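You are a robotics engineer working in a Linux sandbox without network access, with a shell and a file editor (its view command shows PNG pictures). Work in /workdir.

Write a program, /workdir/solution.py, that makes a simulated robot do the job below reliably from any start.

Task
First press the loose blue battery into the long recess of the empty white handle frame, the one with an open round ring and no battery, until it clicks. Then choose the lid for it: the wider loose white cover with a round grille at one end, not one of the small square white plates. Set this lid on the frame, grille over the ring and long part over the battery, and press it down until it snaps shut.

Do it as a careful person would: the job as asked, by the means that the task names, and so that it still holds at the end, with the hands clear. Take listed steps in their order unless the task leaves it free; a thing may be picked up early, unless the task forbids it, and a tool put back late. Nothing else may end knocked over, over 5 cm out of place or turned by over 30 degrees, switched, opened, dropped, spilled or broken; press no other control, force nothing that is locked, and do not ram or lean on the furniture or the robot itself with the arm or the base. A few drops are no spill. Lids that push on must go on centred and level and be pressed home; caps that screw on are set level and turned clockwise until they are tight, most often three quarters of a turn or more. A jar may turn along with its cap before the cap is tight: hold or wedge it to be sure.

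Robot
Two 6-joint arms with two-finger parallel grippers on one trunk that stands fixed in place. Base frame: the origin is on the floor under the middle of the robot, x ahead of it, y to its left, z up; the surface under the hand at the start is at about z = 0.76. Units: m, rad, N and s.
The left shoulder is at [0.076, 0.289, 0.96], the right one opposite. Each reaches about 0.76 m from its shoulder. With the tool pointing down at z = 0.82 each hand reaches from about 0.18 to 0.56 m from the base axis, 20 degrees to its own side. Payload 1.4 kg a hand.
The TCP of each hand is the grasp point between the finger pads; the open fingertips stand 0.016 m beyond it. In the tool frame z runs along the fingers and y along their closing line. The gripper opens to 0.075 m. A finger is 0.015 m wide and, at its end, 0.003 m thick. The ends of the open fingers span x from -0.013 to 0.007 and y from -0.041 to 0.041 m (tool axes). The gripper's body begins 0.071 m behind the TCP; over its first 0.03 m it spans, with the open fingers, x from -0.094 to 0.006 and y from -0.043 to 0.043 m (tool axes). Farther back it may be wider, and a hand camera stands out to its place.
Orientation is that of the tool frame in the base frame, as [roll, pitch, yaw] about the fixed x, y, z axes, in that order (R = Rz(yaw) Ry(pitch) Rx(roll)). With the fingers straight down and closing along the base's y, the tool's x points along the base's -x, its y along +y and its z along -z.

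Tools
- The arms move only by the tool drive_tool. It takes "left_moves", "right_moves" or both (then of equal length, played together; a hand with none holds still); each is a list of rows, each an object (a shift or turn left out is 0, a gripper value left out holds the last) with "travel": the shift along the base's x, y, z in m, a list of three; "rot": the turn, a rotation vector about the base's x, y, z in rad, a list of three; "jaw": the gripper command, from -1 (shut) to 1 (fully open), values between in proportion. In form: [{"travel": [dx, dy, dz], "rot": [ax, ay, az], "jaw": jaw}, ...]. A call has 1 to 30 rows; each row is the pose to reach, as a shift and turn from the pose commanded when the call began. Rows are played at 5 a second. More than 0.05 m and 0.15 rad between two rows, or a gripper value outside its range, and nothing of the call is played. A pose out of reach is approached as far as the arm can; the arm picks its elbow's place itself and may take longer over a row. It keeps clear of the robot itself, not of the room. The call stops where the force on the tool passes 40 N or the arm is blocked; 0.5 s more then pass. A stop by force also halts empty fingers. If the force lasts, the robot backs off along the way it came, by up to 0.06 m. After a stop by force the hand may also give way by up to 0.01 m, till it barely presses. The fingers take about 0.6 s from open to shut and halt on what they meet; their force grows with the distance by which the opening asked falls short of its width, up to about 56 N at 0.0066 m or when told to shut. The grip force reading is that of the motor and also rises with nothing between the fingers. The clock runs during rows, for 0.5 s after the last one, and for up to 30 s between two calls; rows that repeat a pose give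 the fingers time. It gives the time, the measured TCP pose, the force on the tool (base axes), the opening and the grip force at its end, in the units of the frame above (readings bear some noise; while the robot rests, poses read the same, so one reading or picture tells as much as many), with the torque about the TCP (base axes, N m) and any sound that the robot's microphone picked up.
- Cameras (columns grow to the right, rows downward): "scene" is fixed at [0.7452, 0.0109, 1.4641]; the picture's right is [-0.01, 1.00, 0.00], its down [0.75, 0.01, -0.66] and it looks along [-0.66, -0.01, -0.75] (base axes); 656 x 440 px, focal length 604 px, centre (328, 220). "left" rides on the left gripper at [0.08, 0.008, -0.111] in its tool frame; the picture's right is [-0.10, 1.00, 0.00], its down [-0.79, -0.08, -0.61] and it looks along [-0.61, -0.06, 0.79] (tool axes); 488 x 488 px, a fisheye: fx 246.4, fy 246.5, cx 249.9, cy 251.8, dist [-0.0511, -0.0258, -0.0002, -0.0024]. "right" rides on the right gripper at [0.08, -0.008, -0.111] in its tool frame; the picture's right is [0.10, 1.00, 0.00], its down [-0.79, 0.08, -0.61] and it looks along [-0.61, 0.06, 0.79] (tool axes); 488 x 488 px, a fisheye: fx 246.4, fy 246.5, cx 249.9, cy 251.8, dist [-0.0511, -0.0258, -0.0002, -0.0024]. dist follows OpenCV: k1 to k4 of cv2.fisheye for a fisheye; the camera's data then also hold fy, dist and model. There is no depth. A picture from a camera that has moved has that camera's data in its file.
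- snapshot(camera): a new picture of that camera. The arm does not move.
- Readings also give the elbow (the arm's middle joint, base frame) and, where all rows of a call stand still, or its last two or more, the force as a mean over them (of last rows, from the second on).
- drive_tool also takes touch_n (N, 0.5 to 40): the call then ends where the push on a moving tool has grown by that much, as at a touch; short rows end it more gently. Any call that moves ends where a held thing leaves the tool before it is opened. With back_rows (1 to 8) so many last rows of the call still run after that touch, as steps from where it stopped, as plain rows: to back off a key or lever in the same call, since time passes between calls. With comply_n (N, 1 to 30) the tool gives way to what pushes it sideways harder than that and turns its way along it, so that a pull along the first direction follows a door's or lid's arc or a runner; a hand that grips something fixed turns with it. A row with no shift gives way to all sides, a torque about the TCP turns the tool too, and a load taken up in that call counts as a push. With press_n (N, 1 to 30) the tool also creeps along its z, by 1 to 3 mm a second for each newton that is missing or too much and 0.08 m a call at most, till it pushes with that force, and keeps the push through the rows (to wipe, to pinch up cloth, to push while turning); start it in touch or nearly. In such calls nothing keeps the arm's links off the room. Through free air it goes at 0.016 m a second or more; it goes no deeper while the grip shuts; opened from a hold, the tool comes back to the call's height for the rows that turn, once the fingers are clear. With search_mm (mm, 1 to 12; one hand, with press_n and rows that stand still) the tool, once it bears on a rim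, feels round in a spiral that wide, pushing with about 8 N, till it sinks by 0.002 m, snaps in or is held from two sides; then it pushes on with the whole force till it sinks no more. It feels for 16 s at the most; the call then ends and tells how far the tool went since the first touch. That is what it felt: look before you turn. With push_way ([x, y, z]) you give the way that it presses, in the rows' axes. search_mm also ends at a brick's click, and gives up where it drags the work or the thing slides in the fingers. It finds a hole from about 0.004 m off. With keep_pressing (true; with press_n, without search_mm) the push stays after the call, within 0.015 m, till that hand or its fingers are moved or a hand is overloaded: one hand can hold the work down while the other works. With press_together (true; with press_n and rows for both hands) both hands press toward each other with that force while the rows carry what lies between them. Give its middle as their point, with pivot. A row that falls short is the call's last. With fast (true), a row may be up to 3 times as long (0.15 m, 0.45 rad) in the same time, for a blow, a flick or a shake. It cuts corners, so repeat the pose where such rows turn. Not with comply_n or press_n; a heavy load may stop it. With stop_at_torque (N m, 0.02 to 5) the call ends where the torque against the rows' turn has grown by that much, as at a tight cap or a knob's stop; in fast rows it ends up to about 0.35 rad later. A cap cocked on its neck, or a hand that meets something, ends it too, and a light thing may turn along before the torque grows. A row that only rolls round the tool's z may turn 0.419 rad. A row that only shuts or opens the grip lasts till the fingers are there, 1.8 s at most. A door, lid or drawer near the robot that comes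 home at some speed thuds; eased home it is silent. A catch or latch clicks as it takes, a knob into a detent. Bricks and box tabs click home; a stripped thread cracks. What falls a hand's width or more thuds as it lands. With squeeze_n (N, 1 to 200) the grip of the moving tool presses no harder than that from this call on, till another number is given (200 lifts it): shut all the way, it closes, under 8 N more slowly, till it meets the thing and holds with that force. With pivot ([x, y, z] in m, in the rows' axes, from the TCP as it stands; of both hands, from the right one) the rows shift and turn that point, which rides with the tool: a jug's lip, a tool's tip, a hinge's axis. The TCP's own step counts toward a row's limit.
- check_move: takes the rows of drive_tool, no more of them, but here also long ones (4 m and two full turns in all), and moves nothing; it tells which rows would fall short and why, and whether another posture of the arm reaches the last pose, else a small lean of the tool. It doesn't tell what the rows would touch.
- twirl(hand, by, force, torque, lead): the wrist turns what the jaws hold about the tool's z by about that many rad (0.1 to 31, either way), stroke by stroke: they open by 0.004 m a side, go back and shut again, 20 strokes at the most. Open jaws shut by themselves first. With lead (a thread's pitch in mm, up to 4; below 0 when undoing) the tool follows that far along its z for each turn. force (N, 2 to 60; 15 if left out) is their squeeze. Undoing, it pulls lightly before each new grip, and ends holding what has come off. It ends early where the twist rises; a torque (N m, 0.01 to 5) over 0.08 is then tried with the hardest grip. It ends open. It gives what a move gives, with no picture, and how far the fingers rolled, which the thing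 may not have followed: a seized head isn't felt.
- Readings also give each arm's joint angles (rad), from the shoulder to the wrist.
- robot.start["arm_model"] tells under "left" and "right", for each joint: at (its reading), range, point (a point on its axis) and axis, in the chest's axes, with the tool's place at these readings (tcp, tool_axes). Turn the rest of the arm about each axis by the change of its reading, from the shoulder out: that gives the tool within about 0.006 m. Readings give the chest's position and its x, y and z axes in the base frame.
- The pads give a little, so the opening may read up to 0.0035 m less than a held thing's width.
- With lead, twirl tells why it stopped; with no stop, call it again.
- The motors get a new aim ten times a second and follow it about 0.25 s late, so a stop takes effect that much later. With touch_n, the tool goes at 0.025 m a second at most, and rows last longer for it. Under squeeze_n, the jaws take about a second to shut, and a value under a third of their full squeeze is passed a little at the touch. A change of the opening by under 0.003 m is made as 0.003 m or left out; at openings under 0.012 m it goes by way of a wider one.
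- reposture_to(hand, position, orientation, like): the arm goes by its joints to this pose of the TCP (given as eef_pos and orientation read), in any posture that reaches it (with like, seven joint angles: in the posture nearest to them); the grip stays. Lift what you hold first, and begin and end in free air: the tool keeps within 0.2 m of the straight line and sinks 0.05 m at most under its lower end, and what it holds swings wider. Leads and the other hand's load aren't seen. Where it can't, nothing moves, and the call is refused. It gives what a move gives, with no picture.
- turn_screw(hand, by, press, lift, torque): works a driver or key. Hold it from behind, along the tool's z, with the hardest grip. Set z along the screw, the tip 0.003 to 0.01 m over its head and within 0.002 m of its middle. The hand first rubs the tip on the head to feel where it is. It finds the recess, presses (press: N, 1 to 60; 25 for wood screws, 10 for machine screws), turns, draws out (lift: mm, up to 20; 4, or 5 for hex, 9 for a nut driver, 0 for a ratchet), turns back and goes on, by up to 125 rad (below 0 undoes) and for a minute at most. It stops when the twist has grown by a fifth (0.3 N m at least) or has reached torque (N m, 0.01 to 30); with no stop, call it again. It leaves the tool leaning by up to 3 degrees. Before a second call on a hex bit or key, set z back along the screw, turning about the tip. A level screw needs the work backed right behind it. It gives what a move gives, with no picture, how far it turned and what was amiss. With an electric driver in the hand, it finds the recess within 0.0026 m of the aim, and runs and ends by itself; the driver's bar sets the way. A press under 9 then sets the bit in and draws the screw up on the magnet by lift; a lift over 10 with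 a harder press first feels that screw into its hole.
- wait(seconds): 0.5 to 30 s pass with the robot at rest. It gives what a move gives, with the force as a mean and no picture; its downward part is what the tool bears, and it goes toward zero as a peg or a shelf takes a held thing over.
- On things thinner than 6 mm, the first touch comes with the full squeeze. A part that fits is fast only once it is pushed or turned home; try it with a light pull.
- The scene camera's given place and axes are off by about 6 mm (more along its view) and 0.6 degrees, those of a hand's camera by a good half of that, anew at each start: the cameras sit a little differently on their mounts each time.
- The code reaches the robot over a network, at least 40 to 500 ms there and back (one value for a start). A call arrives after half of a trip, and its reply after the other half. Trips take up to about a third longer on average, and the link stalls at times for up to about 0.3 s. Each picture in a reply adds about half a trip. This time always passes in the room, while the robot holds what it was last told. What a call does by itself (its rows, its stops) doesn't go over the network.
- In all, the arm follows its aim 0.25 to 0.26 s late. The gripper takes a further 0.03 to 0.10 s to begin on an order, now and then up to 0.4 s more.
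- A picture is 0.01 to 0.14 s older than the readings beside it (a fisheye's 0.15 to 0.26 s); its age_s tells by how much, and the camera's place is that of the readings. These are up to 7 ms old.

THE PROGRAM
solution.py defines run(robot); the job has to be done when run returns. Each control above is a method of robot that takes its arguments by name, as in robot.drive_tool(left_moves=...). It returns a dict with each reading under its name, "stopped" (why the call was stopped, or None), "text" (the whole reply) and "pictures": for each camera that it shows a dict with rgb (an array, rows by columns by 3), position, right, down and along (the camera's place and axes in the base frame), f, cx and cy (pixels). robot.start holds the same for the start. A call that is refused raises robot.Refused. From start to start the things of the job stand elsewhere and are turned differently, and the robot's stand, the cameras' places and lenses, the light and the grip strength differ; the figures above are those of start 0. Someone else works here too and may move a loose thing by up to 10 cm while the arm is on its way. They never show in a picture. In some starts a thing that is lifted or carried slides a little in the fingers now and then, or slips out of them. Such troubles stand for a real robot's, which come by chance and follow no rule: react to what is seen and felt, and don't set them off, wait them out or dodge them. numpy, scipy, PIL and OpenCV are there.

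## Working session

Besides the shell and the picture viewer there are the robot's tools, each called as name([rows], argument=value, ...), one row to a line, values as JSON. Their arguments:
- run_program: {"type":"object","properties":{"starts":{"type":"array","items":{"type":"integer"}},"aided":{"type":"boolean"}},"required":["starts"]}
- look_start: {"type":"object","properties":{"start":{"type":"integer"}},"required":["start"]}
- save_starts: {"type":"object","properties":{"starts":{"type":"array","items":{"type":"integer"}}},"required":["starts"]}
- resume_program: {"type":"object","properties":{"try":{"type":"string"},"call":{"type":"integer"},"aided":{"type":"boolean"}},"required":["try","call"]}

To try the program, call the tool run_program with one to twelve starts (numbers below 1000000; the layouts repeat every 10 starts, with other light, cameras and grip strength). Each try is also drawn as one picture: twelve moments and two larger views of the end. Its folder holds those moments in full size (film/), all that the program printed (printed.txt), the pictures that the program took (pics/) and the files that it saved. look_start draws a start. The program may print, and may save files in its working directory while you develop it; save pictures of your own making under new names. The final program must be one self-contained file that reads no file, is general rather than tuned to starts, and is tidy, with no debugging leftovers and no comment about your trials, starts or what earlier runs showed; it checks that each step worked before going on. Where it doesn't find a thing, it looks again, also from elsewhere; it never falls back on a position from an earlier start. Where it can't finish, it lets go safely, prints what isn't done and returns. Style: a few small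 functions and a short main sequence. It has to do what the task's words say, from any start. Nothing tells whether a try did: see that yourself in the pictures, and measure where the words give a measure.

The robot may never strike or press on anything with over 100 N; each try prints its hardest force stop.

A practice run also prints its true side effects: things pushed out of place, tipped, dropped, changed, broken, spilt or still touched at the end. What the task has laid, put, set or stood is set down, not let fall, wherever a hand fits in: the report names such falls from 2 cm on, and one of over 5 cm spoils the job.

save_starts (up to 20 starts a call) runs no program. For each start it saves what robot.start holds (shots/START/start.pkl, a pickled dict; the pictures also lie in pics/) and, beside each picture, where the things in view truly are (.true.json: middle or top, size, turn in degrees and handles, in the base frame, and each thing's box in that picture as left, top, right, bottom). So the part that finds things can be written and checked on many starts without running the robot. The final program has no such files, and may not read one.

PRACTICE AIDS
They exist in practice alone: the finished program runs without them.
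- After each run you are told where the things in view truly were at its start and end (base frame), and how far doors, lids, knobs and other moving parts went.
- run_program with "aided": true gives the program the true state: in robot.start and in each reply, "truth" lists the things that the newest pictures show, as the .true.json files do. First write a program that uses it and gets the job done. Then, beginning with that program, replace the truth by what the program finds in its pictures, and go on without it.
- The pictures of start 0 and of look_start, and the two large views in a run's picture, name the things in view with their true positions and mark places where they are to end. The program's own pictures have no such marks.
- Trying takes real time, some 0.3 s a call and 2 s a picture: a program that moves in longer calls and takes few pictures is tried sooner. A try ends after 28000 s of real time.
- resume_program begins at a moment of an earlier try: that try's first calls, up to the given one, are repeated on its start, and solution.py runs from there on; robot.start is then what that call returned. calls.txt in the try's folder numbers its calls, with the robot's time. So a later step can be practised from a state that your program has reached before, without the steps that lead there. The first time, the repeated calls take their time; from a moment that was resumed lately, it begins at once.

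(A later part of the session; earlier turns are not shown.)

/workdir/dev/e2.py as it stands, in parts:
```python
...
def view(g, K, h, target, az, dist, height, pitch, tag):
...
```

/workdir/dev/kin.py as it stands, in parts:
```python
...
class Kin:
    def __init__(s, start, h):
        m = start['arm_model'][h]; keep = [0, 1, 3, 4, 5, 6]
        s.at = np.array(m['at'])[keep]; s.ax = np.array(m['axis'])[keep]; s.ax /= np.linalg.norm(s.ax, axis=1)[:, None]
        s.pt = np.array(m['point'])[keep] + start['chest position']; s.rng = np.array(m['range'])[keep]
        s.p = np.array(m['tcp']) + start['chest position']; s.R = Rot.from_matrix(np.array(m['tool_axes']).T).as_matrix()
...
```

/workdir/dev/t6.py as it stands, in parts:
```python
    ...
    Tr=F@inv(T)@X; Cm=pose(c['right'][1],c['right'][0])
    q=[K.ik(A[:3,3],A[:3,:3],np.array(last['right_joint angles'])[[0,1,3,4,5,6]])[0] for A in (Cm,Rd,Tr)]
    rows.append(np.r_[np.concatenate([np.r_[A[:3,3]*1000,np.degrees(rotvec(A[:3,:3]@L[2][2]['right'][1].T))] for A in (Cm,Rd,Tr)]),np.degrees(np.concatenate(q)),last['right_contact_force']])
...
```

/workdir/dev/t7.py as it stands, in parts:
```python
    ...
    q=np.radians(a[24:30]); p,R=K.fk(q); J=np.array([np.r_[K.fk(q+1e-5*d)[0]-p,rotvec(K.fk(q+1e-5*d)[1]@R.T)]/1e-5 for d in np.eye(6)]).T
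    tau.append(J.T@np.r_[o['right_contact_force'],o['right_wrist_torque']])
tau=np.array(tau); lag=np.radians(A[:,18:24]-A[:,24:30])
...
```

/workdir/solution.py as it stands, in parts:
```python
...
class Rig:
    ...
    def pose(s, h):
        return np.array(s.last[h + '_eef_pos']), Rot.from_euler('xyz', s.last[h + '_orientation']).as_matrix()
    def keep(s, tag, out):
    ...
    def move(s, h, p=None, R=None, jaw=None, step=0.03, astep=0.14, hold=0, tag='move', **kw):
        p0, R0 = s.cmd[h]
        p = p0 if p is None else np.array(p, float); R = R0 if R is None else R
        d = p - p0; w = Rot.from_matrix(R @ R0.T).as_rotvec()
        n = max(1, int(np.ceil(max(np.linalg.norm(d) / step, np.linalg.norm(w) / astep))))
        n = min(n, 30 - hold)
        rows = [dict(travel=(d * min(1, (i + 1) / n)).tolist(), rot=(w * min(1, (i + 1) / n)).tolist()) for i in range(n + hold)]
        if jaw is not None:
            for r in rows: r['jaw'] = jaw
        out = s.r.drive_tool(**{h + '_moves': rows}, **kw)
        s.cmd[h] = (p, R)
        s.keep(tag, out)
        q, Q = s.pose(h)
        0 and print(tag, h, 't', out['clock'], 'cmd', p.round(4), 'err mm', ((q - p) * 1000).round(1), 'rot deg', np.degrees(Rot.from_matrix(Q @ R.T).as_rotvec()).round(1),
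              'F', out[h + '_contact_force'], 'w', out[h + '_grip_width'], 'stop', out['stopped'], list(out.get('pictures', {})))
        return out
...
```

View /workdir/pics/m0.png

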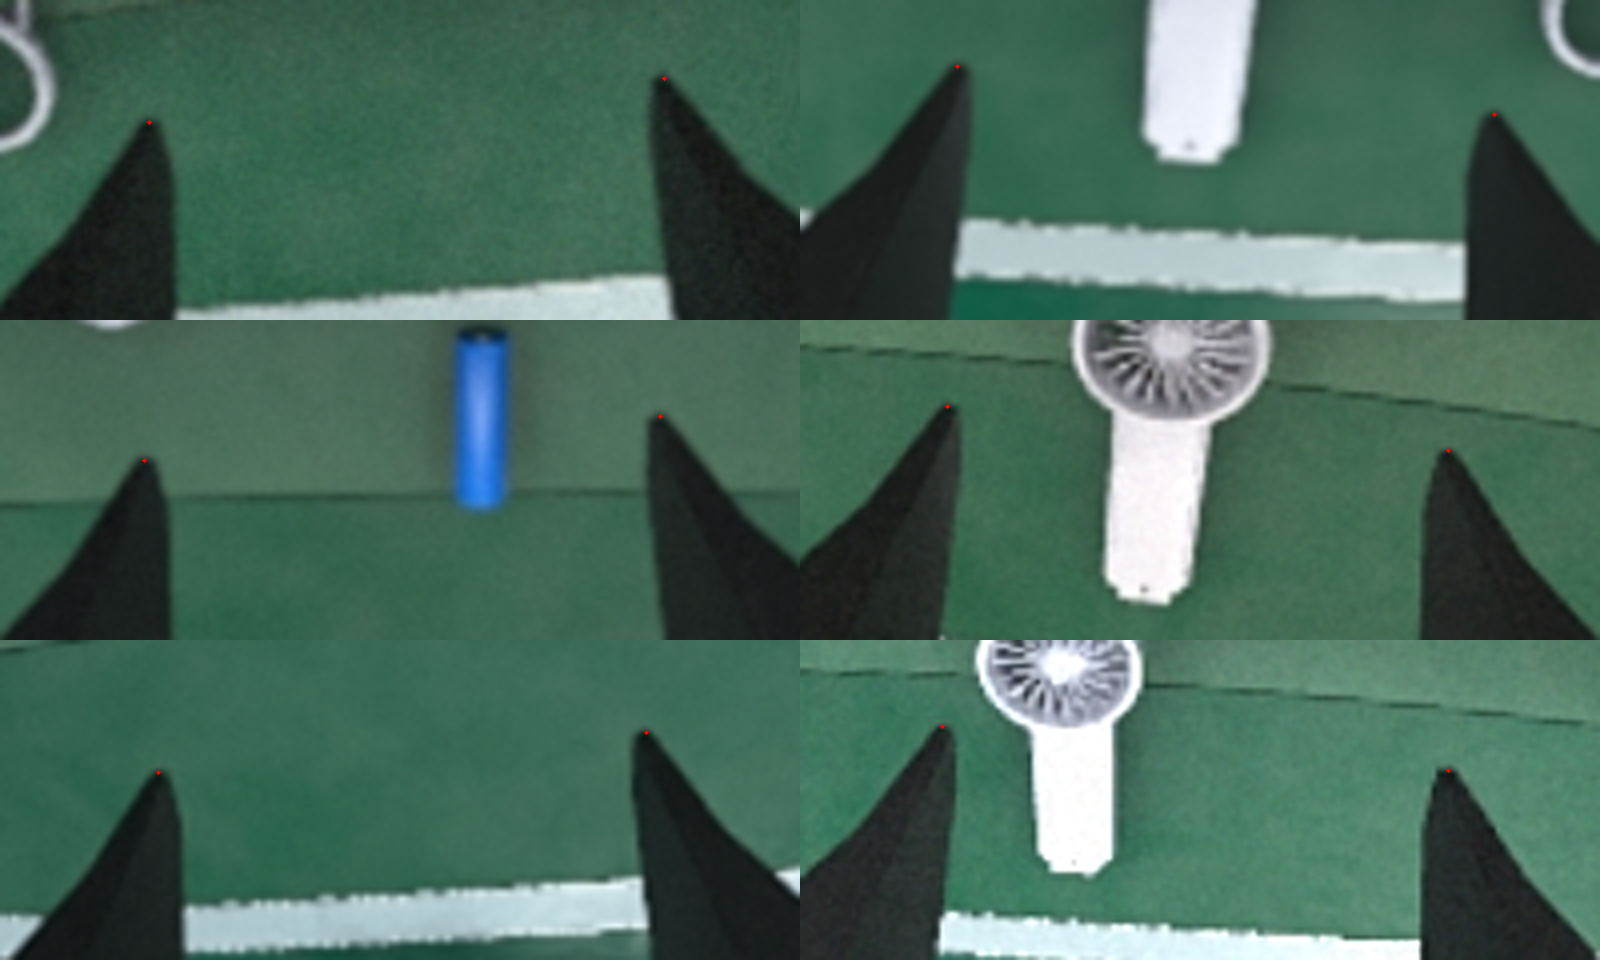

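```bash
cd /workdir; cat > dev/c1_geom.py <<'EOF'
import cv2
import numpy as np
from numpy.linalg import inv, norm
from scipy.ndimage import map_coordinates
from scipy.spatial.transform import Rotation

MM, DEG = 1e-3, np.pi / 180
TABLE = 0.76
WORK_AREA = (0.12, 0.62), (-0.44, 0.44)


# ---------------------------------------------------------------- poses (4 x 4 matrices)

def pose(R=np.eye(3), p=(0, 0, 0)):
    T = np.eye(4)
    T[:3, :3], T[:3, 3] = R, p
    return T


def turn(w):
    return cv2.Rodrigues(np.array(w, float))[0]


def shift(x=0.0, y=0.0, z=0.0):
    return pose(p=(x, y, z))


def spin(x=0.0, y=0.0, z=0.0):
    return pose(turn((x, y, z)))


def apply(T, points):
    return np.asarray(points) @ T[:3, :3].T + T[:3, 3]


def gap(A, B):
    """Shift and rotation vector that lead from pose A to pose B."""
    return np.r_[B[:3, 3] - A[:3, 3], Rotation.from_matrix(B[:3, :3] @ A[:3, :3].T).as_rotvec()]


def heading(T):
    return np.arctan2(T[1, 0], T[0, 0])


def unit(v):
    return v / (norm(v, axis=-1, keepdims=True) + 1e-12)


DOWN = spin(y=np.pi)


# ---------------------------------------------------------------- pictures

def sample(image, uv):
    return map_coordinates(image, [uv[..., 1], uv[..., 0]], order=1)


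class View:
    """A picture with its lens and the camera's pose T."""

    def __init__(self, pic):
        self.rgb = pic["rgb"].astype(np.float32)
        axes = np.array([pic["right"], pic["down"], pic["along"]]).T
        self.T = pose(Rotation.from_matrix(axes).as_matrix(), pic["position"])
        self.f, self.c = np.array([pic["f"], pic.get("fy", pic["f"])]), np.array([pic["cx"], pic["cy"]])
        self.lens = [*pic["dist"][::-1], 1] if pic.get("model") == "fisheye" else None
        r, g, b = cv2.split(self.rgb)
        self.light, self.green, self.blue = (r + g + b) / 3, g - (r + b) / 2, b - (r + g) / 2
        self.clear = np.ones(r.shape, np.uint8)
        if self.lens:
            v, u = np.indices(r.shape)
            self.clear[np.hypot(u - self.c[0], v - self.c[1]) > 0.975 * self.f[0]] = 0

    def project(self, P):
        r = np.hypot(P[..., 0], P[..., 1]) + 1e-12
        if self.lens:
            angle = np.minimum(np.arctan2(r, P[..., 2]), 1.35)
            d = angle * np.polyval(self.lens, angle ** 2)
        else:
            d = r / np.maximum(P[..., 2], 0.01)
        return P[..., :2] * (d / r)[..., None] * self.f + self.c

    def rays(self, uv):
        m = (uv - self.c) / self.f
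        angle = d = norm(m, axis=-1, keepdims=True) + 1e-12
        for _ in range(10):
            angle = d / np.polyval(self.lens, angle ** 2) if self.lens else np.arctan(d)
        return np.concatenate([m * np.sin(angle) / d, np.cos(angle)], -1)


# ---------------------------------------------------------------- shapes of the parts (built in mm)

def path(corners, steps):
    """A closed outline through the corners, each side cut into so many steps."""
    corners = np.array(corners, float)
    return np.concatenate([np.linspace(a, b, n, endpoint=False)
                           for a, b, n in zip(corners, np.roll(corners, -1, 0), steps)])


def revolve(profile, n=60):
    (r, z), a = profile.T, np.linspace(0, 2 * np.pi, n + 1)[:, None]
    return np.stack([r * np.cos(a), r * np.sin(a), z + 0 * a], -1)


def extrude(profile, x0, x1, n):
    rings = [np.c_[np.full(len(profile), x), profile] for x in np.linspace(x0, x1, n + 1)]
    return np.array([0 * rings[0] + rings[0].mean(0), *rings, 0 * rings[0] + rings[-1].mean(0)])


class Shape:
    """A surface of quads, made of swept grids, that knows its outline in a view."""

    def __init__(self, *grids):
        quads, ends, pairs = [], [], []
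        for g in grids:
            g, h = g * MM, np.roll(g, -1, 1) * MM
            q = np.stack([g[:-1], g[1:], h[1:], h[:-1]], 2)
            face = sum(map(len, quads)) + np.arange(q[..., 0, 0].size).reshape(q.shape[:2])
            q = q.reshape(-1, 4, 3)
            outward = (np.cross(q[:, 2] - q[:, 0], q[:, 3] - q[:, 1]) * q.mean(1)).sum() > 0
            quads.append(q if outward else q[:, ::-1])
            for a, b, i, j in (g[:-1], g[1:], face, np.roll(face, 1, 1)), (g[1:-1], h[1:-1], face[:-1], face[1:]):
                ends.append(np.stack([a, b], 2).reshape(-1, 2, 3))
                pairs.append(np.c_[i.ravel(), j.ravel()])
        self.quads, self.ends, self.pairs = map(np.concatenate, (quads, ends, pairs))
        q = self.quads
        self.normals = unit(np.cross(q[:, 2] - q[:, 0], q[:, 3] - q[:, 1]))
        self.middle = (q.min((0, 1)) + q.max((0, 1))) / 2

    def facing(self, T):
        return ((inv(T)[:3, 3] - self.quads.mean(1)) * self.normals).sum(1) > 0

    def mask(self, view, T, zoom=1):
        return paint(view.project(apply(T, self.quads[self.facing(T)])) * zoom, np.multiply(view.clear.shape, zoom))

    def outline(self, view, T):
        """Points of the outline: on the shape, in the picture, their outward normals and weights."""
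        sides = self.facing(T)[self.pairs]
        rim = np.flatnonzero(sides[:, 0] != sides[:, 1])
        P = self.ends[rim].mean(1)
        uv = view.project(apply(T, P))
        along = np.diff(view.project(apply(T, self.ends[rim])), axis=1)[:, 0]
        n = unit(along[:, ::-1] * [1, -1])
        out = view.project(apply(T, P + MM * self.normals[self.pairs[rim]].sum(1))) - uv
        n *= np.sign((n * out).sum(1))[:, None]
        inside = self.mask(view, T, 2)
        free = sample(inside, 2 * (uv + 1.2 * n)) + sample(inside, 2 * (uv + 3.5 * n)) == 0
        self.rim = rim[free]  # DEV
        return P[free], uv[free], n[free], np.minimum(norm(along[free], axis=1) / 5, 1)


def paint(polygons, size):
    mask = np.zeros(size, np.uint8)
    for corners in np.round(polygons * 16).astype(np.int32):
        cv2.fillConvexPoly(mask, corners, 1, shift=4)
    return mask
EOF
cat > dev/c2_parts.py <<'EOF'


def shell(half, rim, corner, back):
    """Cross-section of half a handle: open at the height rim, with rounded corners toward its back."""
    a = np.linspace(0, np.pi / 2, 6)
    rise = corner[1] * np.sign(rim - back)
    side = np.r_[np.c_[half - corner[0] * (1 - np.sin(a)), back + rise * (1 - np.cos(a))], [[half, rim]]]
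    return path([*side, *side[::-1] * [-1, 1]], [1] * 6 + [12] + [1] * 6 + [6])


class Part:
    def __init__(self, name, shape, rest, blue=False):
        self.name, self.shape, self.rest, self.blue = name, shape, rest, blue

    def lying(self, x, y, yaw):
        return shift(x, y, TABLE) @ spin(z=yaw) @ self.rest

    def cover(self, view):
        """+1 where the picture has this part's colour, -1 where it has the mat's, else 0."""
        mat = view.green > 0.1 * view.light + 3
        blue = view.blue > 0.35 * view.light + 8
        own = blue if self.blue else ~mat & (view.light > 0.8 * np.median(view.light[mat]))
        return (own.astype(np.float32) - (mat & ~own)) * view.clear


FRAME = Part("frame", Shape(
    revolve(path([(22.8, 9.5), (27.4, 9.5), (26.8, 17.5), (22.8, 17.5)], [1, 2, 1, 2])),
    extrude(shell(17.5, 13.6, (8.2, 11.5), 0), -130, -23, 40)), np.eye(4))
LID = Part("lid", Shape(
    revolve(path([(0.1, 0), (29.7, 0), (30.3, 34.3), (29.1, 35.3), (0.1, 35.3)], [1, 12, 1, 1, 1])),
    extrude(shell(17.8, 0, (10, 10), 14), -127, -22, 40),
    extrude(path([(-10.8, 10), (10.8, 10), (10.8, 14), (-10.8, 14)], [8, 1, 8, 1]), -131, -125, 2)),
    shift(z=13 * MM) @ spin(y=-6 * DEG))
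BATTERY = Part("battery", Shape(
    extrude(revolve(np.array([[9.0, 0]]), 32)[:-1, 0, :2], -32.5, 32.5, 26)), shift(z=9 * MM), blue=True)


# ---------------------------------------------------------------- fitting shapes to pictures

def find_edges(view, part, uv, n, reach):
    """How far along each normal the part's colour ends, and where such an edge was found."""
    t = np.arange(-reach - 3, reach + 3.01, 0.5)
    xy = uv[:, None] + t[None, :, None] * n[:, None]
    level, light, clear = (sample(a, xy) for a in (-view.blue if part.blue else view.green, view.light, view.clear))
    k = np.arange(6, len(t) - 6)
    inner, outer = (np.mean([level[:, k + side * j] for j in (3, 4, 5)], 0) for side in (-1, 1))
    if part.blue:
        good = (outer - inner > 20) & (outer > 0.45 * inner)
    else:
        good = (outer - inner > 9) & (inner < 0.45 * outer) & (light[:, k - 4] > 40)
    good &= (clear[:, k - 3] > 0) & (clear[:, k + 5] > 0)
    score = good * sum(level[:, k + j] - level[:, k - j] for j in (1, 2, 3, 4)) * (1 - 0.3 * abs(t[k]) / reach)
    i, best = np.arange(len(uv)), score.argmax(1)
    low, high = inner[i, best], outer[i, best]
    beyond = (level[i[:, None], k[best, None] + np.arange(-3, 4)].sum(1) - 7 * low) / np.maximum(high - low, 1)
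    return t[k[best]] + (3.5 - beyond) / 2, score[i, best] > 0


def slopes(view, points, n, centre):
    """How far outline points move along their normals as the part shifts and turns about centre."""
    at = view.project(points)
    G = np.stack([((view.project(points + 1e-5 * d) - at) * n).sum(1) / 1e-5 for d in np.eye(3)], 1)
    return np.c_[G, np.cross(points - centre, G)], at


def fit(view, part, guess, doubt=(20 * MM, 3 * DEG), reaches=(12, 8, 5, 3, 2, 2)):
    """The part's pose near guess that suits the picture best, and the share of its outline that agrees."""
    middle = shift(*part.shape.middle)
    T = start = inv(view.T) @ guess @ middle
    prior = np.repeat(1 / np.square(doubt), 3)
    for reach in reaches:
        P, uv, n, weight = part.shape.outline(view, T @ inv(middle))
        in_view = weight[sample(view.clear, uv + 2 * n) > 0].sum()
        offset, found = find_edges(view, part, uv, n, reach)
        if found.sum() < 12:
            return guess, 0.0
        P, goal, n, weight = P[found] - middle[:3, 3], (uv + offset[:, None] * n)[found], n[found], weight[found]
        for _ in range(4):
            J, at = slopes(view, apply(T, P), n, T[:3, 3])
            miss = ((goal - at) * n).sum(1)
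            w = weight / (1 + (miss / (0.2 * reach)) ** 2) / (0.35 * reach) ** 2
            step = np.linalg.solve(J.T @ (J * w[:, None]) + np.diag(prior), J.T @ (w * miss) + prior * gap(T, start))
            T = pose(turn(step[3:]) @ T[:3, :3], T[:3, 3] + step[:3])
    fit.last = dict(e=part.shape.rim[found], goal=goal, nn=n, w=weight, r=miss, seen=in_view)  # DEV
    return view.T @ T @ inv(middle), weight[abs(miss) < 1].sum() / max(in_view, 15)


def candidates(view, part, cell=2 * MM, count=3):
    """Likely resting poses, by matching the part's footprint to the picture laid flat on the table."""
    x, y = np.meshgrid(*(np.arange(a - 0.09, b + 0.09, cell) for a, b in WORK_AREA))
    middle = apply(part.rest, part.shape.middle)
    uv = view.project(apply(inv(view.T), np.stack([x, y, 0 * x + TABLE + middle[2]], -1)))
    flat = cv2.remap(part.cover(view), uv.astype(np.float32), None, cv2.INTER_LINEAR)
    yaws, scores = np.arange(0, 180 if part.blue else 360, 8) * DEG, []
    for yaw in yaws:
        corners = apply(spin(z=yaw), apply(part.rest, part.shape.quads) - middle)
        foot = paint(corners[..., :2] / cell + 50, (101, 101)).astype(np.float32)
        around = cv2.dilate(foot, np.ones((9, 9))) - foot
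        scores.append(cv2.filter2D(flat, -1, foot / foot.sum() - around / around.sum(), borderType=0))
    scores = np.array(scores)
    for _ in range(count):
        k, i, j = np.unravel_index(scores.argmax(), scores.shape)
        if scores[k, i, j] < 0.7:
            return
        yield part.lying(x[i, j], y[i, j], yaws[k]) @ shift(*-middle[:2])
        scores[np.cos(yaws - yaws[k]) > 0, max(i - 25, 0):i + 25, max(j - 25, 0):j + 25] = 0


def detect(view, part):
    """The part's pose, looked for in the whole picture; None if it isn't there."""
    best, best_share = None, 0.62
    for guess in candidates(view, part):
        T, share = fit(view, part, guess, (20 * MM, 4 * DEG), (12, 10, 8, 5, 3, 2))
        body = part.shape.mask(view, inv(view.T) @ T)
        filled = (part.cover(view) * body).sum() / max(body.sum(), 1)
        detect.log.append((round(share, 2), round(filled, 2)))  # DEV
        if share > best_share and filled > 0.4 and abs(T[2, 3] - guess[2, 3]) < 45 * MM:
            best, best_share = T, share
    return best


detect.log = []  # DEV
EOF
cat > dev/dbg.py <<'EOF'


import pickle, json
def draw(view, items, box=None, k=3, centre=None):
    im = cv2.resize(view.rgb[..., ::-1].astype(np.uint8), None, fx=k, fy=k, interpolation=cv2.INTER_CUBIC)
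    cl = cv2.resize(view.clear, None, fx=k, fy=k, interpolation=cv2.INTER_NEAREST)
    im[(cl - cv2.erode(cl, np.ones((3, 3)))) > 0] = (255, 255, 0)
    allp = []
    for (part, T), col in zip(items, [(0, 0, 255), (0, 255, 255), (255, 0, 255)]):
        e, uv, n, _ = part.shape.outline(view, inv(view.T) @ T); allp.append(uv)
        for p in uv: cv2.circle(im, tuple(np.round(((p + 0.5) * k - 0.5) * 16).astype(int)), 16, col, -1, cv2.LINE_AA, 4)
    if box:
        if centre is None: allp = np.concatenate(allp); centre = (allp.max(0) + allp.min(0)) / 2
        im = cv2.getRectSubPix(im, box, (float(centre[0] * k), float(centre[1] * k)))
    return im
def montage(ims, cols, path):
    ims = list(ims)
    while len(ims) % cols: ims.append(ims[0] * 0)
    cv2.imwrite(path, np.vstack([np.hstack(ims[i:i + cols]) for i in range(0, len(ims), cols)]))
NAMES = {'frame': 'handle frame', 'lid': 'rear shell', 'battery': 'battery cell'}
def true_pose(things, part):
    t = [t for t in things if t['name'] == NAMES[part.name]]
    if not t: return None
    t = t[0]; T = part.lying(t['centre'][0], t['centre'][1], (t['yaw'] + 90) * DEG)
    return T @ shift({'frame': 0.0515, 'lid': 0.051, 'battery': 0}[part.name])
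def fmt(g): return '[%6.1f %6.1f %6.1f mm | %5.1f %5.1f %5.1f deg]' % (*(g[:3] * 1000), *(g[3:] / DEG))
EOF
cat > dev/t8.py <<'EOF'
for f in ('c1_geom','c2_parts','dbg'): exec(open(f'dev/{f}.py').read())
import time
for i in range(20):
    S=pickle.load(open(f'shots/{i}/start.pkl','rb')); th=json.load(open(f'shots/{i}/pics/000_scene.true.json'))['things']; out=''
    t0=time.time()
    for c in ('scene','left','right'):
        v=View(S['pictures'][c]); out+=' |'
        for part in (FRAME,LID,BATTERY):
            detect.log=[]; T=detect(v,part); W=true_pose(th,part)
            if T is None: out+=' %s NONE %s'%(part.name[0],[tuple(map(float,x)) for x in detect.log])
            else:
                g=gap(W,T); a=(g[5]/DEG+90)%180-90 if part.blue else g[5]/DEG
                if part.blue: a=(heading(T)/DEG+90)%180-90
                out+=' %s %2.0f %3.0f %.2f'%(part.name[0],norm(g[:2])*1000,a,max(detect.log)[0])
    print(i,out,'%.1fs'%(time.time()-t0))
EOF
python3 dev/t8.py
```

```text
0  | f  8   1 0.95 l  7   0 0.95 b  3  -0 1.00 | f 14  -3 0.96 l NONE [(0.67, 0.24), (0.39, 0.33), (0.32, 0.15)] b 18  -1 1.00 | f 13   3 0.98 l  9   1 0.93 b 16  -3 1.00 3.2s
1  | f 12  -0 0.95 l 10   1 1.00 b  8   0 1.00 | f 15  -5 0.97 l NONE [(0.53, 0.18), (0.64, 0.24), (0.39, 0.16)] b 31  -4 1.00 | f 14   0 0.93 l 11  -1 0.98 b 21  12 1.00 3.3s
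2  | f  3   1 0.97 l 10  -0 0.92 b  5  -0 1.00 | f 16  -0 0.93 l 10   6 0.82 b 17  -2 0.97 | f 13   2 0.99 l  8   2 0.99 b 21  -2 0.99 3.2s
3  | f 13  -0 1.00 l 11   0 1.00 b 10  -0 1.00 | f 17  -5 0.94 l 37  -6 0.93 b  8  -5 1.00 | f 20  -1 0.95 l 19  -2 0.95 b 39   0 1.00 3.3s
4  | f  7   0 0.97 l 10  -0 0.97 b  9  -0 1.00 | f  9   1 0.98 l 14   1 0.97 b 11   1 0.94 | f 41   3 0.83 l 21   4 0.72 b 39  -2 0.99 3.3s
5  | f  9   1 0.99 l 10  -0 0.95 b  6   0 1.00 | f  9  -1 0.97 l 14  -0 0.96 b  4  -2 1.00 | f 17  -2 0.94 l 17  -1 0.96 b 38  -3 1.00 3.3s
6  | f 10  -0 0.98 l 11  -0 1.00 b 11  -1 1.00 | f  9   1 0.96 l 11   7 0.82 b 215 -89 0.80 | f  4  -0 0.94 l  3  -1 1.00 b 14   1 1.00 3.4s
7  | f 15  -1 0.97 l 13   1 0.97 b 23   0 0.93 | f 12   1 0.93 l NONE [(0.28, 0.1), (0.28, 0.21), (0.63, 0.4)] b 14  -0 0.99 | f 18  -2 0.96 l 21  -1 0.88 b 17  -9 1.00 3.3s
8  | f  9  -0 0.96 l 13   0 1.00 b 14   0 1.00 | f  7  -0 0.95 l 10   8 0.85 b  7  -0 0.92 | f 25  -3 0.95 l NONE [(0.58, 0.14), (0.21, -0.14), (0.24, -0.12)] b 36  -4 0.84 3.2s
9  | f 15   2 0.94 l  7  -0 0.99 b  6  -1 1.00 | f 15  -0 0.93 l 12   7 0.83 b 10  -1 0.98 | f 12  -1 1.00 l 10   1 0.85 b 15   5 1.00 3.3s
10  | f  6   1 0.87 l  7   0 0.98 b  7  -0 1.00 | f 19  -2 0.97 l NONE [(0.65, 0.19), (0.26, 0.1), (0.29, 0.2)] b 17  -1 1.00 | f  4   2 0.96 l  4   1 0.99 b  6   6 1.00 3.3s
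11  | f  4   0 0.96 l  2   2 0.99 b  5   1 1.00 | f 16  -5 0.97 l NONE [(0.5, 0.21), (0.49, 0.19), (0.44, 0.31)] b 29  -3 0.97 | f 16  -0 0.98 l 13  -1 0.90 b 27  11 1.00 3.2s
12  | f 11  -1 0.98 l 12  -0 0.92 b  9  -1 0.98 | f 19  -0 0.94 l 14   7 0.81 b 17  -2 0.96 | f 17   2 0.97 l 14   2 0.96 b 27  -3 0.96 3.2s
13  | f 17  -1 0.93 l 12  -1 0.98 b 15  -0 0.98 | f 12  -5 0.94 l 33  -6 0.94 b 12  -6 1.00 | f NONE [(0.13, 0.53), (0.47, 0.4), (0.49, 0.51)] l 15  -1 0.92 b 36   0 1.00 3.1s
14  | f  8   0 0.91 l 20   0 0.94 b  8   0 1.00 | f  7   2 0.97 l 12   1 0.91 b  9   1 1.00 | f 44   4 1.00 l 26   5 0.84 b 42  -1 0.99 3.2s
15  | f  5   0 0.98 l  4   1 0.93 b  7   0 0.98 | f 14  -2 0.93 l 19  -0 0.93 b  6  -1 1.00 | f 16  -2 0.96 l 17  -1 0.89 b 40  -8 1.00 3.2s
16  | f  6   0 0.95 l  8   1 0.93 b  5  -0 1.00 | f  6   1 0.93 l 12   1 0.90 b  7  -1 0.82 | f  7  -1 0.89 l  5  -1 0.81 b 17   5 1.00 3.2s
17  | f 11  -0 0.95 l 11   1 0.90 b 21   6 1.00 | f 11   1 0.95 l  9  -0 0.99 b 12   1 0.94 | f 11  -2 0.97 l 14  -2 1.00 b 23 -16 1.00 3.2s
18  | f  9   2 0.92 l  7   1 0.93 b 13   0 1.00 | f  9   0 0.86 l  6   1 0.99 b  9   1 0.86 | f 28  -3 0.95 l NONE [(0.7, 0.24), (0.34, -0.0), (0.26, 0.22)] b 42  -4 0.86 3.2s
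19  | f 20   1 0.94 l 21   0 0.91 b 13   0 0.93 | f 16  -0 0.98 l 13   8 0.86 b 11  -1 0.98 | f  7   0 0.96 l  7   0 0.88 b 19  -3 1.00 3.1s
```

```bash
cd /workdir; cat > dev/c3_arm.py <<'EOF'


# ---------------------------------------------------------------- the arms

class Trouble(Exception):
    """A step didn't work."""


class Arm:
    """One arm and its camera. Poses are true ones: the readings, corrected by what the camera has seen."""

    JOINTS = [0, 1, 3, 4, 5, 6]
    PLAY = np.array([0.25, 0.8, 0.45, 0.35, 0.45, 0.4]) * DEG   # how far friction holds each joint back
    TIP = np.array([6, 2, 16]) * MM                             # a fingertip's point, from its inner face

    def __init__(self, robot, side):
        self.robot, self.side, self.reply = robot, side, robot.start
        model, chest = robot.start["arm_model"][side], robot.start["chest position"]
        self.zero, axes, points, self.limits = (np.array(model[k])[self.JOINTS] for k in ("at", "axis", "point", "range"))
        self.axes, self.points = unit(axes), points + chest
        self.tool = pose(Rotation.from_matrix(np.transpose(model["tool_axes"])).as_matrix(), np.add(model["tcp"], chest))
        self.aim = self.read()
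        self.tilt, self.offset = np.eye(3), np.zeros(3)
        self.mount = inv(self.read()) @ View(robot.start["pictures"][side]).T

    def read(self):
        R = Rotation.from_euler("xyz", self.reply[self.side + "_orientation"]).as_matrix()
        return pose(R, self.reply[self.side + "_eef_pos"])

    def opening(self):
        return self.reply[self.side + "_grip_width"]

    def azimuth(self, T):
        d = T[:3, 3] - self.points[0]
        return turn((0, 0, np.arctan2(d[1], d[0])))

    def pose(self):
        T = self.read()
        A = self.azimuth(T)
        return pose(A @ self.tilt @ A.T @ T[:3, :3], T[:3, 3] + A @ self.offset)

    def as_read(self, T):
        A = self.azimuth(T)
        for _ in range(2):
            A = self.azimuth(shift(*-A @ self.offset) @ T)
        return pose(A @ self.tilt.T @ A.T @ T[:3, :3], T[:3, 3] - A @ self.offset)

    def correct(self, true):
        """From now on take the present readings to mean this pose."""
        T = self.read()
        A = self.azimuth(T)
        self.tilt, self.offset = A.T @ true[:3, :3] @ T[:3, :3].T @ A, A.T @ (true[:3, 3] - T[:3, 3])

    def forward(self, q):
        """The tool's pose at these joint angles, and its Jacobian."""
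        T, lines = np.eye(4), []
        for axis, point, angle in zip(self.axes, self.points, q - self.zero):
            lines.append((T[:3, :3] @ axis, apply(T, point)))
            R = turn(axis * angle)
            T = T @ pose(R, point - R @ point)
        T = T @ self.tool
        return T, np.array([np.r_[np.cross(a, T[:3, 3] - p), a] for a, p in lines]).T

    def solve(self, T, spare=1.5 * DEG):
        """Joint angles for a pose in the readings' terms; None if it is out of reach."""
        q = np.array([0, 0.6, 1.2, 1.2, np.pi / 2, 0])
        q[0] = self.zero[0] + self.axes[0, 2] * heading(self.azimuth(T) @ self.azimuth(self.tool).T)
        q[5] = gap(self.forward(q)[0], T)[3:] @ self.forward(q)[1][3:, 5]
        for _ in range(40):
            now, J = self.forward(q)
            miss = gap(now, T)
            if norm(miss) < 1e-5:
                return q
            step = np.linalg.solve(J.T @ J + 1e-5 * np.eye(6), J.T @ miss)
            q = np.clip(q + step / max(1, 3 * norm(step)), self.limits[:, 0] + spare, self.limits[:, 1] - spare)
        return None

    def reaches(self, *poses):
        return all(self.solve(self.as_read(T), 5 * DEG) is not None for T in poses)

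    def drive(self, aims, jaw=None, **options):
        """Play these aims as rows. True if the call wasn't stopped."""
        rows = [{"travel": g[:3].tolist(), "rot": g[3:].tolist(), **({} if jaw is None else {"jaw": jaw})}
                for g in (gap(self.aim, T) for T in aims)]
        self.reply = self.robot.drive_tool(**{self.side + "_moves": rows}, **options)
        off = gap(aims[-1], self.read())
        free = not self.reply["stopped"] and "press_n" not in options
        self.aim = aims[-1] if free else self.read()
        note('drive', self, rows=len(rows), jaw=jaw, options=options, off=off)  # DEV
        return not self.reply["stopped"]

    def follow(self, stations, pace=30 * MM, rest=0):
        """Go through these joint positions, the tool on straight lines between them."""
        q, aims = self.solve(self.aim, -3 * DEG), []
        if q is None:
            q = np.array(self.reply[self.side + "_joint angles"])[self.JOINTS]
        for goal in stations:
            a, b = self.forward(q)[0][:3, 3], self.forward(goal)[0][:3, 3]
            n = int(max(norm(b - a) / pace, abs(goal - q).max() / 0.1, norm(self.forward(q)[1][3:] @ (goal - q)) / 0.12)) + 1
            aims += [pose(self.forward(q + (goal - q) * s)[0][:3, :3], a + (b - a) * s) for s in np.arange(1, n + 1) / n]
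            q = goal
        aims += aims[-1:] * rest
        for i in range(0, len(aims), 22):
            if not self.drive(aims[i:i + 22]):
                raise Trouble(f"the {self.side} arm was stopped: {self.reply['stopped']}")

    def joints_for(self, T):
        q = self.solve(self.as_read(T))
        if q is None:
            raise Trouble(f"the {self.side} hand doesn't reach {T[:3, 3].round(3)}")
        return q

    def go(self, *poses, pace=30 * MM):
        self.follow([self.joints_for(T) for T in poses], pace, rest=1)

    def settle(self, T):
        """Come down to a pose with every joint arriving from a known side, so that friction and play cancel."""
        q = self.joints_for(T)
        descent = np.linalg.solve(self.forward(q)[1], [0, 0, -1, 0, 0, 0])
        way = np.where((descent < 0) & np.array([0, 1, 1, 1, 0, 0], bool), -1, 1)
        above = q - descent * 12 * MM
        back = q - way * np.maximum(abs(descent) * 18 * MM, self.PLAY + 0.8 * DEG)
        ahead = way * self.PLAY
        start = self.solve(shift(z=12 * MM) @ self.aim, -3 * DEG)
        self.follow([*([] if start is None else [start]), back, above + ahead, q + ahead], 10 * MM, rest=3)
        reached = self.solve(self.read(), -3 * DEG)
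        self.aim = self.forward(reached + ahead)[0]

    def slide(self, travel, pace=10 * MM, rest=1, **options):
        """Move straight by a vector, without turning. True if the call wasn't stopped."""
        n = int(norm(travel) / pace) + 1
        return self.drive([shift(*np.multiply(travel, min(i / n, 1))) @ self.aim for i in range(1, n + 1 + rest)], **options)

    def grip(self, width, **options):
        self.drive([self.aim] * 4, jaw=float(np.clip(width / 0.0375 - 1, -1, 1)), **options)

    def look(self):
        picture = self.robot.snapshot(camera=self.side)["pictures"][self.side]
        view = View(picture)
        view.T = self.pose() @ self.mount
        w = self.opening() / 2 / MM
        for side in (-1, 1):
            corners = np.array([(x, side * (w + y), z) for x, y, z in FINGER]) * MM
            hull = cv2.convexHull(view.project(apply(inv(self.mount), corners)).astype(np.float32))
            view.clear[paint([hull[:, 0]] * np.ones(1), view.clear.shape) > 0] = 0
        note('look', self, picture=picture, view=view)  # DEV
        return view

    def calibrate(self):
        """Find where the camera sits on its mount, from the tips of the open fingers in its picture."""
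        view, half = self.look(), self.opening() / 2 + self.TIP[1]
        tips = np.array([(self.TIP[0], side * half, self.TIP[2]) for side in (-1, 1)])
        seen = []
        for u, v in np.round(view.project(apply(inv(self.mount), tips))).astype(int):
            patch = cv2.resize(cv2.GaussianBlur(view.rgb[v - 22:v + 26, u - 22:u + 22, 1], (0, 0), 0.6), None, fx=4, fy=4)
            dark = (patch < (np.percentile(patch, 4) + np.median(patch)) / 2).astype(np.uint8)
            dark = cv2.morphologyEx(dark, cv2.MORPH_OPEN, cv2.getStructuringElement(cv2.MORPH_ELLIPSE, (11, 11)))
            _, labels, stats, _ = cv2.connectedComponentsWithStats(dark)
            y, x = np.nonzero(labels == 1 + stats[1:, 4].argmax())
            seen.append((u - 22 + (x[y < y.min() + 12].mean() - 1.5) / 4, v - 22 + (y.min() - 1.5) / 4))
        rays = view.rays(np.array(seen)) @ self.mount[:3, :3].T
        ranges = np.linalg.lstsq(np.c_[-rays[0], rays[1]], tips[1] - tips[0], rcond=None)[0]
        places = tips - rays * ranges[:, None]
        if norm(places[0] - places[1]) > 1.2 * MM or norm(places[0] - self.mount[:3, 3]) > 16 * MM:
            return False
        self.mount = pose(self.mount[:3, :3], places.mean(0))
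        return True


FINGER = [(7.5, -1, 17), (7.5, 4, 17), (-10, -1, 17), (8, 30, -60), (-50, -1, -60), (8, -1, -60)]
EOF
cat > dev/hooks.py <<'EOF'


LOG = []
def note(kind, arm=None, **k):
    if kind == 'drive':
        r = arm.reply; s = arm.side
        extra = [l for l in r['text'].split('\n') if l.split(':')[0].replace('left_', '').replace('right_', '') not in ('clock', 'eef_pos', 'orientation', 'contact_force', 'wrist_torque', 'grip_width', 'finger_force', 'joint angles', 'elbow', 'chest position', 'chest axes') and 'joints allow' not in l]
        print('  t%6.1f %s n%d p%s off%s F%s w%.4f %s %s' % (r['clock'], s[0], k['rows'], (arm.pose()[:3, 3] * 1000).round(1), fmt(k['off']), r[s + '_contact_force'], r[s + '_grip_width'], k['options'] or '', extra or ''))
        LOG.append(dict(kind=kind, side=s, reply={a: b for a, b in r.items() if a != 'pictures'}, aim=arm.aim, **k))
    elif kind == 'look':
        LOG.append(dict(kind=kind, side=arm.side, picture=k['picture'], T=k['view'].T.copy(), clear=np.packbits(k['view'].clear), read=arm.read(), mount=arm.mount.copy(), opening=arm.opening(), fits=[]))
    elif kind == 'fit':
        [l for l in LOG if l['kind'] == 'look'][-1]['fits'].append((k['part'].name, inv(k['view'].T) @ k['T'], k['share']))
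def save_log(): pickle.dump(LOG, open('log.pkl', 'wb'))
def logged_view(l):
    v = View(l['picture']); v.T = l['T']; v.clear = np.unpackbits(l['clear'])[:v.clear.size].reshape(v.clear.shape); return v
PARTS = {p.name: p for p in (FRAME, LID, BATTERY)}
def show_truth(robot, arm):
    th = arm.reply.get('truth')
    if th: print('   TRUTH', [(t['name'][:4], t['centre'], t['yaw'], t['tilt']) for t in th if t['name'] in NAMES.values()])
EOF
cat > dev/c4_steps.py <<'EOF'


# ---------------------------------------------------------------- seeing with the hand

CELL_SEAT = shift(-86.5 * MM, 0, 11.5 * MM)    # the battery's place in the frame
LID_SEAT = shift(z=13.6 * MM)                  # the lid's place on the frame


def anchor(arm, view, seen, known):
    """Correct the arm's readings so that a thing just seen lies where it is known to lie."""
    view.T = known @ inv(seen) @ view.T
    arm.correct(view.T @ inv(arm.mount))


def level(part, T):
    middle = apply(T, part.shape.middle)
    flat = part.lying(0, 0, heading(T))
    return shift(*(middle - apply(flat, part.shape.middle))[:2]) @ flat


def sight(arm, part, near=None, doubt=(20 * MM, 3 * DEG)):
    """Where a part lies on the table, from a new picture; None if it isn't seen."""
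    view, share = arm.look(), 0
    if near is not None:
        T, share = fit(view, part, near, doubt)
    if share < 0.7:
        T = detect(view, part)
        if T is None:
            return None
    note('fit', view=view, part=part, T=T, share=share)  # DEV
    flat = level(part, T)
    print('   sight', part.name, '%.2f' % share, fmt(gap(flat, T)), '' if near is None else 'moved' + fmt(gap(near, flat)))  # DEV
    anchor(arm, view, T, flat)
    return flat
EOF
cat > dev/e4.py <<'EOF'


def park(arm):
    s = 1 if arm.side == 'left' else -1
    arm.go(shift(0.27, s * 0.36, 0.95) @ DOWN)

def run(robot):
    try: main(robot)
    finally: save_log()

def main(robot):
    L, R = Arm(robot, 'left'), Arm(robot, 'right')
    print(L.calibrate(), L.mount[:3, 3])
    sv = View(robot.start['pictures']['scene'])
    F, B = detect(sv, FRAME), detect(sv, BATTERY)
    F, B = level(FRAME, F), level(BATTERY, B)
    park(R)
    F = sight(L, FRAME, F)
    if B[0, 0] < 0: B = B @ spin(z=np.pi)
    hold = shift(z=13 * MM) @ DOWN
    L.go(B @ shift(0.02, 0, 0.06) @ hold); B = sight(L, BATTERY, B)
    L.settle(B @ shift(0, 0, 0.022) @ hold); B = sight(L, BATTERY, B)
    L.grip(0.04)
    L.settle(B @ shift(0, 0, 0.012) @ hold); B = sight(L, BATTERY, B, (3 * MM, 0.5 * DEG))
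    L.settle(B @ hold); L.look()
    L.grip(0.0); L.look()
    G = inv(L.pose()) @ B
    L.slide([0, 0, 0.04])
    def inhand(G):
        v = L.look(); T, sh = fit(v, BATTERY, L.pose() @ G, (3 * MM, 2 * DEG), (8, 5, 3, 2, 2)); note('fit', view=v, part=BATTERY, T=T, share=sh)
        G = inv(L.pose()) @ T; print('   inhand %.2f' % sh, fmt(gap(DOWN, G))); return G, v
    G, v = inhand(G); show_truth(robot, L)
    seat = CELL_SEAT @ spin(z=np.pi)
    L.go(shift(z=0.04) @ F @ seat @ shift(0.04) @ inv(G)); G, v = inhand(G); F = sight(L, FRAME, F)
    for h in (0.02, 0.015, 0.015, 0.015):
        L.settle(shift(z=h) @ F @ seat @ inv(G)); G, v = inhand(G)
        v.clear[cv2.dilate(BATTERY.shape.mask(v, inv(L.mount) @ G), np.ones((5, 5))) > 0] = 0
        T, sh = fit(v, FRAME, F, (2 * MM, 0.5 * DEG), (5, 3, 2, 2)); note('fit', view=v, part=FRAME, T=T, share=sh)
        print('   frame %.2f' % sh, fmt(gap(F, T))); anchor(L, v, T, F)
        print('   rel', fmt(gap(np.eye(4), inv(F @ seat) @ L.pose() @ G))); show_truth(robot, L)
    for i in range(9):
        L.slide([0, 0, -0.004], pace=2 * MM, rest=3); G, v = inhand(G)
        v.clear[cv2.dilate(BATTERY.shape.mask(v, inv(L.mount) @ G), np.ones((5, 5))) > 0] = 0
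        T, sh = fit(v, FRAME, F, (2 * MM, 0.5 * DEG), (5, 3, 2, 2)); note('fit', view=v, part=FRAME, T=T, share=sh)
        print('   rel %.2f' % sh, fmt(gap(np.eye(4), inv(T @ seat) @ L.pose() @ G))); show_truth(robot, L)
EOF
cat > dev/mk.sh <<'EOF'
#!/bin/bash
cd /workdir/dev; cat c1_geom.py c2_parts.py dbg.py hooks.py c3_arm.py c4_steps.py "$@" > ../solution.py; python3 -m py_compile ../solution.py
EOF
chmod +x dev/mk.sh; dev/mk.sh e4.py
cat > dev/lib.py <<'EOF'
for f in ('c1_geom','c2_parts','dbg','hooks','c3_arm','c4_steps'): exec(open(f'/workdir/dev/{f}.py').read())
import glob,sys
def load(run): return pickle.load(open(glob.glob(f'/workdir/runs/{int(run):03d}_*/log.pkl')[0],'rb'))
def looks(run): return [l for l in load(run) if l['kind']=='look']
EOF
cat > dev/show.py <<'EOF'
exec(open('/workdir/dev/lib.py').read())
Ls=looks(sys.argv[1]); idx=[int(a) for a in sys.argv[2].split(',')]; k=float(sys.argv[3]) if len(sys.argv)>3 else 2
box=[int(a) for a in sys.argv[4].split(',')] if len(sys.argv)>4 else [84,20,404,320]
ims=[]
for i in idx:
    l=Ls[i]; v=logged_view(l); im=draw(v,[(PARTS[n],v.T@T) for n,T,s in l['fits'][-3:]],k=k)[int(box[1]*k):int(box[3]*k),int(box[0]*k):int(box[2]*k)].copy()
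    cv2.putText(im,str(i%len(Ls))+' '+' '.join('%s %.2f'%(n[0],s) for n,T,s in l['fits']),(5,20),0,0.6,(255,255,255)); ims.append(im)
montage(ims,min(len(ims),max(1,1950//ims[0].shape[1])),'/workdir/pics/m0.png'); print(len(Ls))
EOF
python3 - <<'EOF'
exec(open('/workdir/dev/lib.py').read())
class Rb: start=pickle.load(open('/workdir/shots/3/start.pkl','rb'))
for s in ('left','right'):
    a=Arm(Rb,s); print(a.solve(a.read()),a.zero)
    for yaw in range(-180,180,30): print(yaw,a.solve(shift(0.3,0,0.8)@spin(z=yaw*DEG)@DOWN) is not None,end=' ')
    print()
EOF
```

```text
[0.53931111 0.2628382  1.49344548 1.38198089 1.57474746 0.53371157] [0.53861 0.26372 1.49278 1.38248 1.57516 0.5339 ]
-180 False -150 True -120 True -90 True -60 True -30 True 0 True 30 True 60 True 90 False 120 False 150 False 
[0.47052888 0.14588429 1.56499298 1.42151348 1.57714652 0.46890001] [0.46984 0.14696 1.56347 1.42227 1.57621 0.4674 ]
-180 False -150 False -120 False -90 False -60 True -30 True 0 True 30 True 60 True 90 True 120 True 150 True 
```

run_program(starts=[3], aided=true)

```text
start 3: the program crashed; ended at 22 s after 16 calls; force stops 0; side effects: cell s1 is still touched; picture: runs/006_start3/film.png
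truly, at the start (base frame, m): handle frame middle [0.369, 0.003, 0.771], turned 90.0 degrees; battery cell middle [0.335, 0.17, 0.769], turned 90.0 degrees; rear shell middle [0.387, -0.2, 0.779], turned 90.0 degrees; screw tray middle [0.619, 0.028, 0.773], turned 94.0 degrees; screw tray middle [0.638, 0.115, 0.773], turned 96.0 degrees; vane wheel middle [0.438, 0.47, 0.783], turned to 0.0 degrees (shut 0.0, open 360.0); fan rotor middle [0.588, -0.422, 0.793], turned to 0.0 degrees (shut 0.0, open 360.0)
truly, at the end (base frame, m): handle frame middle [0.369, 0.003, 0.771], turned 90.0 degrees; battery cell middle [0.329, 0.172, 0.797], turned 90.0 degrees; fan button middle [0.355, 0.02, 0.768], slid to -0.0 (shut 0.0, open 0.001); rear shell middle [0.387, -0.2, 0.779], turned 90.0 degrees; screw tray middle [0.638, 0.115, 0.773], turned 96.0 degrees; screw tray middle [0.619, 0.028, 0.773], turned 94.0 degrees; vane wheel middle [0.438, 0.47, 0.783], turned to 0.0 degrees (shut 0.0, open 360.0); driver bit middle [0.623, 0.315, 0.778], turned to 0.0 degrees (shut 0.0, open 360.0); motor plug middle [0.535, -0.379, 0.763], turned -130.0 degrees; motor lead middle [0.555, -0.392, 0.775]; fan rotor middle [0.588, -0.422, 0.793], turned to 0.0 degrees (shut 0.0, open 360.0); motor housing middle [0.588, -0.422, 0.773], turned -135.0 degrees; air speed tester middle [0.497, 0.508, 0.778], turned 90.0 degrees; driver lever middle [0.719, 0.347, 0.802], turned to -0.0 degrees (shut 0.0, open 7.0); electric screwdriver middle [0.728, 0.35, 0.778], turned 109.0 degrees
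truly, parts that move: vane wheel turns from 0 (shut) to 360 (open) degrees: 0 at the start, 0 to 0 on the way, 0 at the end; fan rotor turns from 0 (shut) to 360 (open) degrees: 0 at the start, 0 to 0 on the way, 0 at the end; fan button slides from 0 (shut) to 1 (open) mm: -0 at the start, -0 to -0 on the way, -0 at the end; driver lever turns from 0 (shut) to 7 (open) degrees: -0 at the start, -0 to -0 on the way, -0 at the end; driver bit turns from 0 (shut) to 360 (open) degrees: 0 at the start, 0 to 0 on the way, 0 at the end
m |   0.6   1.3  -0.0 deg] moved[  -1.7    8.5    0.0 mm |   0.0   0.0  -5.0 deg]
  t   9.6 l n14 p[336.1 171.2 803. ] off[   1.9    0.1    4.6 mm |  -0.6  -0.5   0.2 deg] F[0.1, -0.2, 1.4] w0.0750  ['left_mean force: [0.67, 0.26, 1.9]', 'right_mean force: [1.75, 0.05, 0.72]']
   sight battery 0.93 [   0.0    0.0    2.0 mm |   0.8   4.3  -0.0 deg] moved[  -0.4   -2.9    0.0 mm |   0.0   0.0  -0.8 deg]
  t  11.6 l n4 p[333.4 171.8 800.3] off[   3.5   -1.1    5.0 mm |  -0.6  -0.8  -0.2 deg] F[0.5, 0.7, 2.5] w0.0400  ['left_mean force: [0.59, 0.31, 1.37]', 'right_mean force: [1.62, 0.06, 0.69]']
  t  14.5 l n11 p[338.5 165.6 793.4] off[   4.8   -2.6    5.0 mm |  -0.8  -0.7  -0.5 deg] F[0.8, -0.1, 0.6] w0.0400  ['left_mean force: [0.28, 0.41, 2.11]', 'right_mean force: [1.27, 0.16, 0.86]']
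   sight battery 0.98 [   0.0    0.0   -0.4 mm |   0.0   0.1  -0.0 deg] moved[  -1.6    1.0    0.0 mm |   0.0   0.0   0.1 deg]
  t  17.6 l n10 p[335.6 168.9 782.9] off[   3.6   -0.5    6.5 mm |  -0.8  -0.7   0.4 deg] F[0.2, 0.7, 2.6] w0.0400  ['left_mean force: [0.38, 0.39, 2.66]', 'right_mean force: [1.87, 0.07, 1.23]']
  t  19.6 l n4 p[335.3 168.2 782.6] off[   3.8   -2.0    5.2 mm |  -0.8  -0.6  -0.2 deg] F[-1.4, 1.1, 2.2] w0.0168  ['left_mean force: [-1.55, 1.08, 2.12]', 'right_mean force: [1.34, 0.28, 0.97]']
  t  21.9 l n6 p[329.7 170.9 811.8] off[  -1.8    0.7   -5.6 mm |  -0.0   0.9  -0.2 deg] F[0.0, 0.4, -2.7] w0.0168  
   inhand 0.83 [   0.2   -0.4   13.1 mm |  -0.2   1.4   0.5 deg]
   TRUTH [('hand', [0.369, 0.003, 0.771], 90.0, 0), ('batt', [0.328, 0.172, 0.797], 90.0, 2), ('rear', [0.387, -0.2, 0.779], 90.0, 6)]
Traceback (most recent call last):
  File "solution.py", line 536, in run
    try: main(robot)
         ~~~~^^^^^^^
  File "solution.py", line 562, in main
    L.go(shift(z=0.04) @ F @ seat @ shift(0.04) @ inv(G)); G, v = inhand(G); F = sight(L, FRAME, F)
    ~~~~^^^^^^^^^^^^^^^^^^^^^^^^^^^^^^^^^^^^^^^^^^^^^^^^^
  File "solution.py", line 438, in go
    self.follow([self.joints_for(T) for T in poses], pace, rest=1)
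                 ~~~~~~~~~~~~~~~^^^
  File "solution.py", line 434, in joints_for
    raise Trouble(f"the {self.side} hand doesn't reach {T[:3, 3].round(3)}")
<run_path>.Trouble: the left hand doesn't reach [ 0.429 -0.013  0.825]
```

```bash
cd /workdir; sed -i 's/L.go(shift(z=0.04) @ F @ seat @ shift(0.04) @ inv(G))/L.go(shift(z=0.03) @ F @ seat @ inv(G))/' dev/e4.py; dev/mk.sh e4.py
```

```text
(no output)
```

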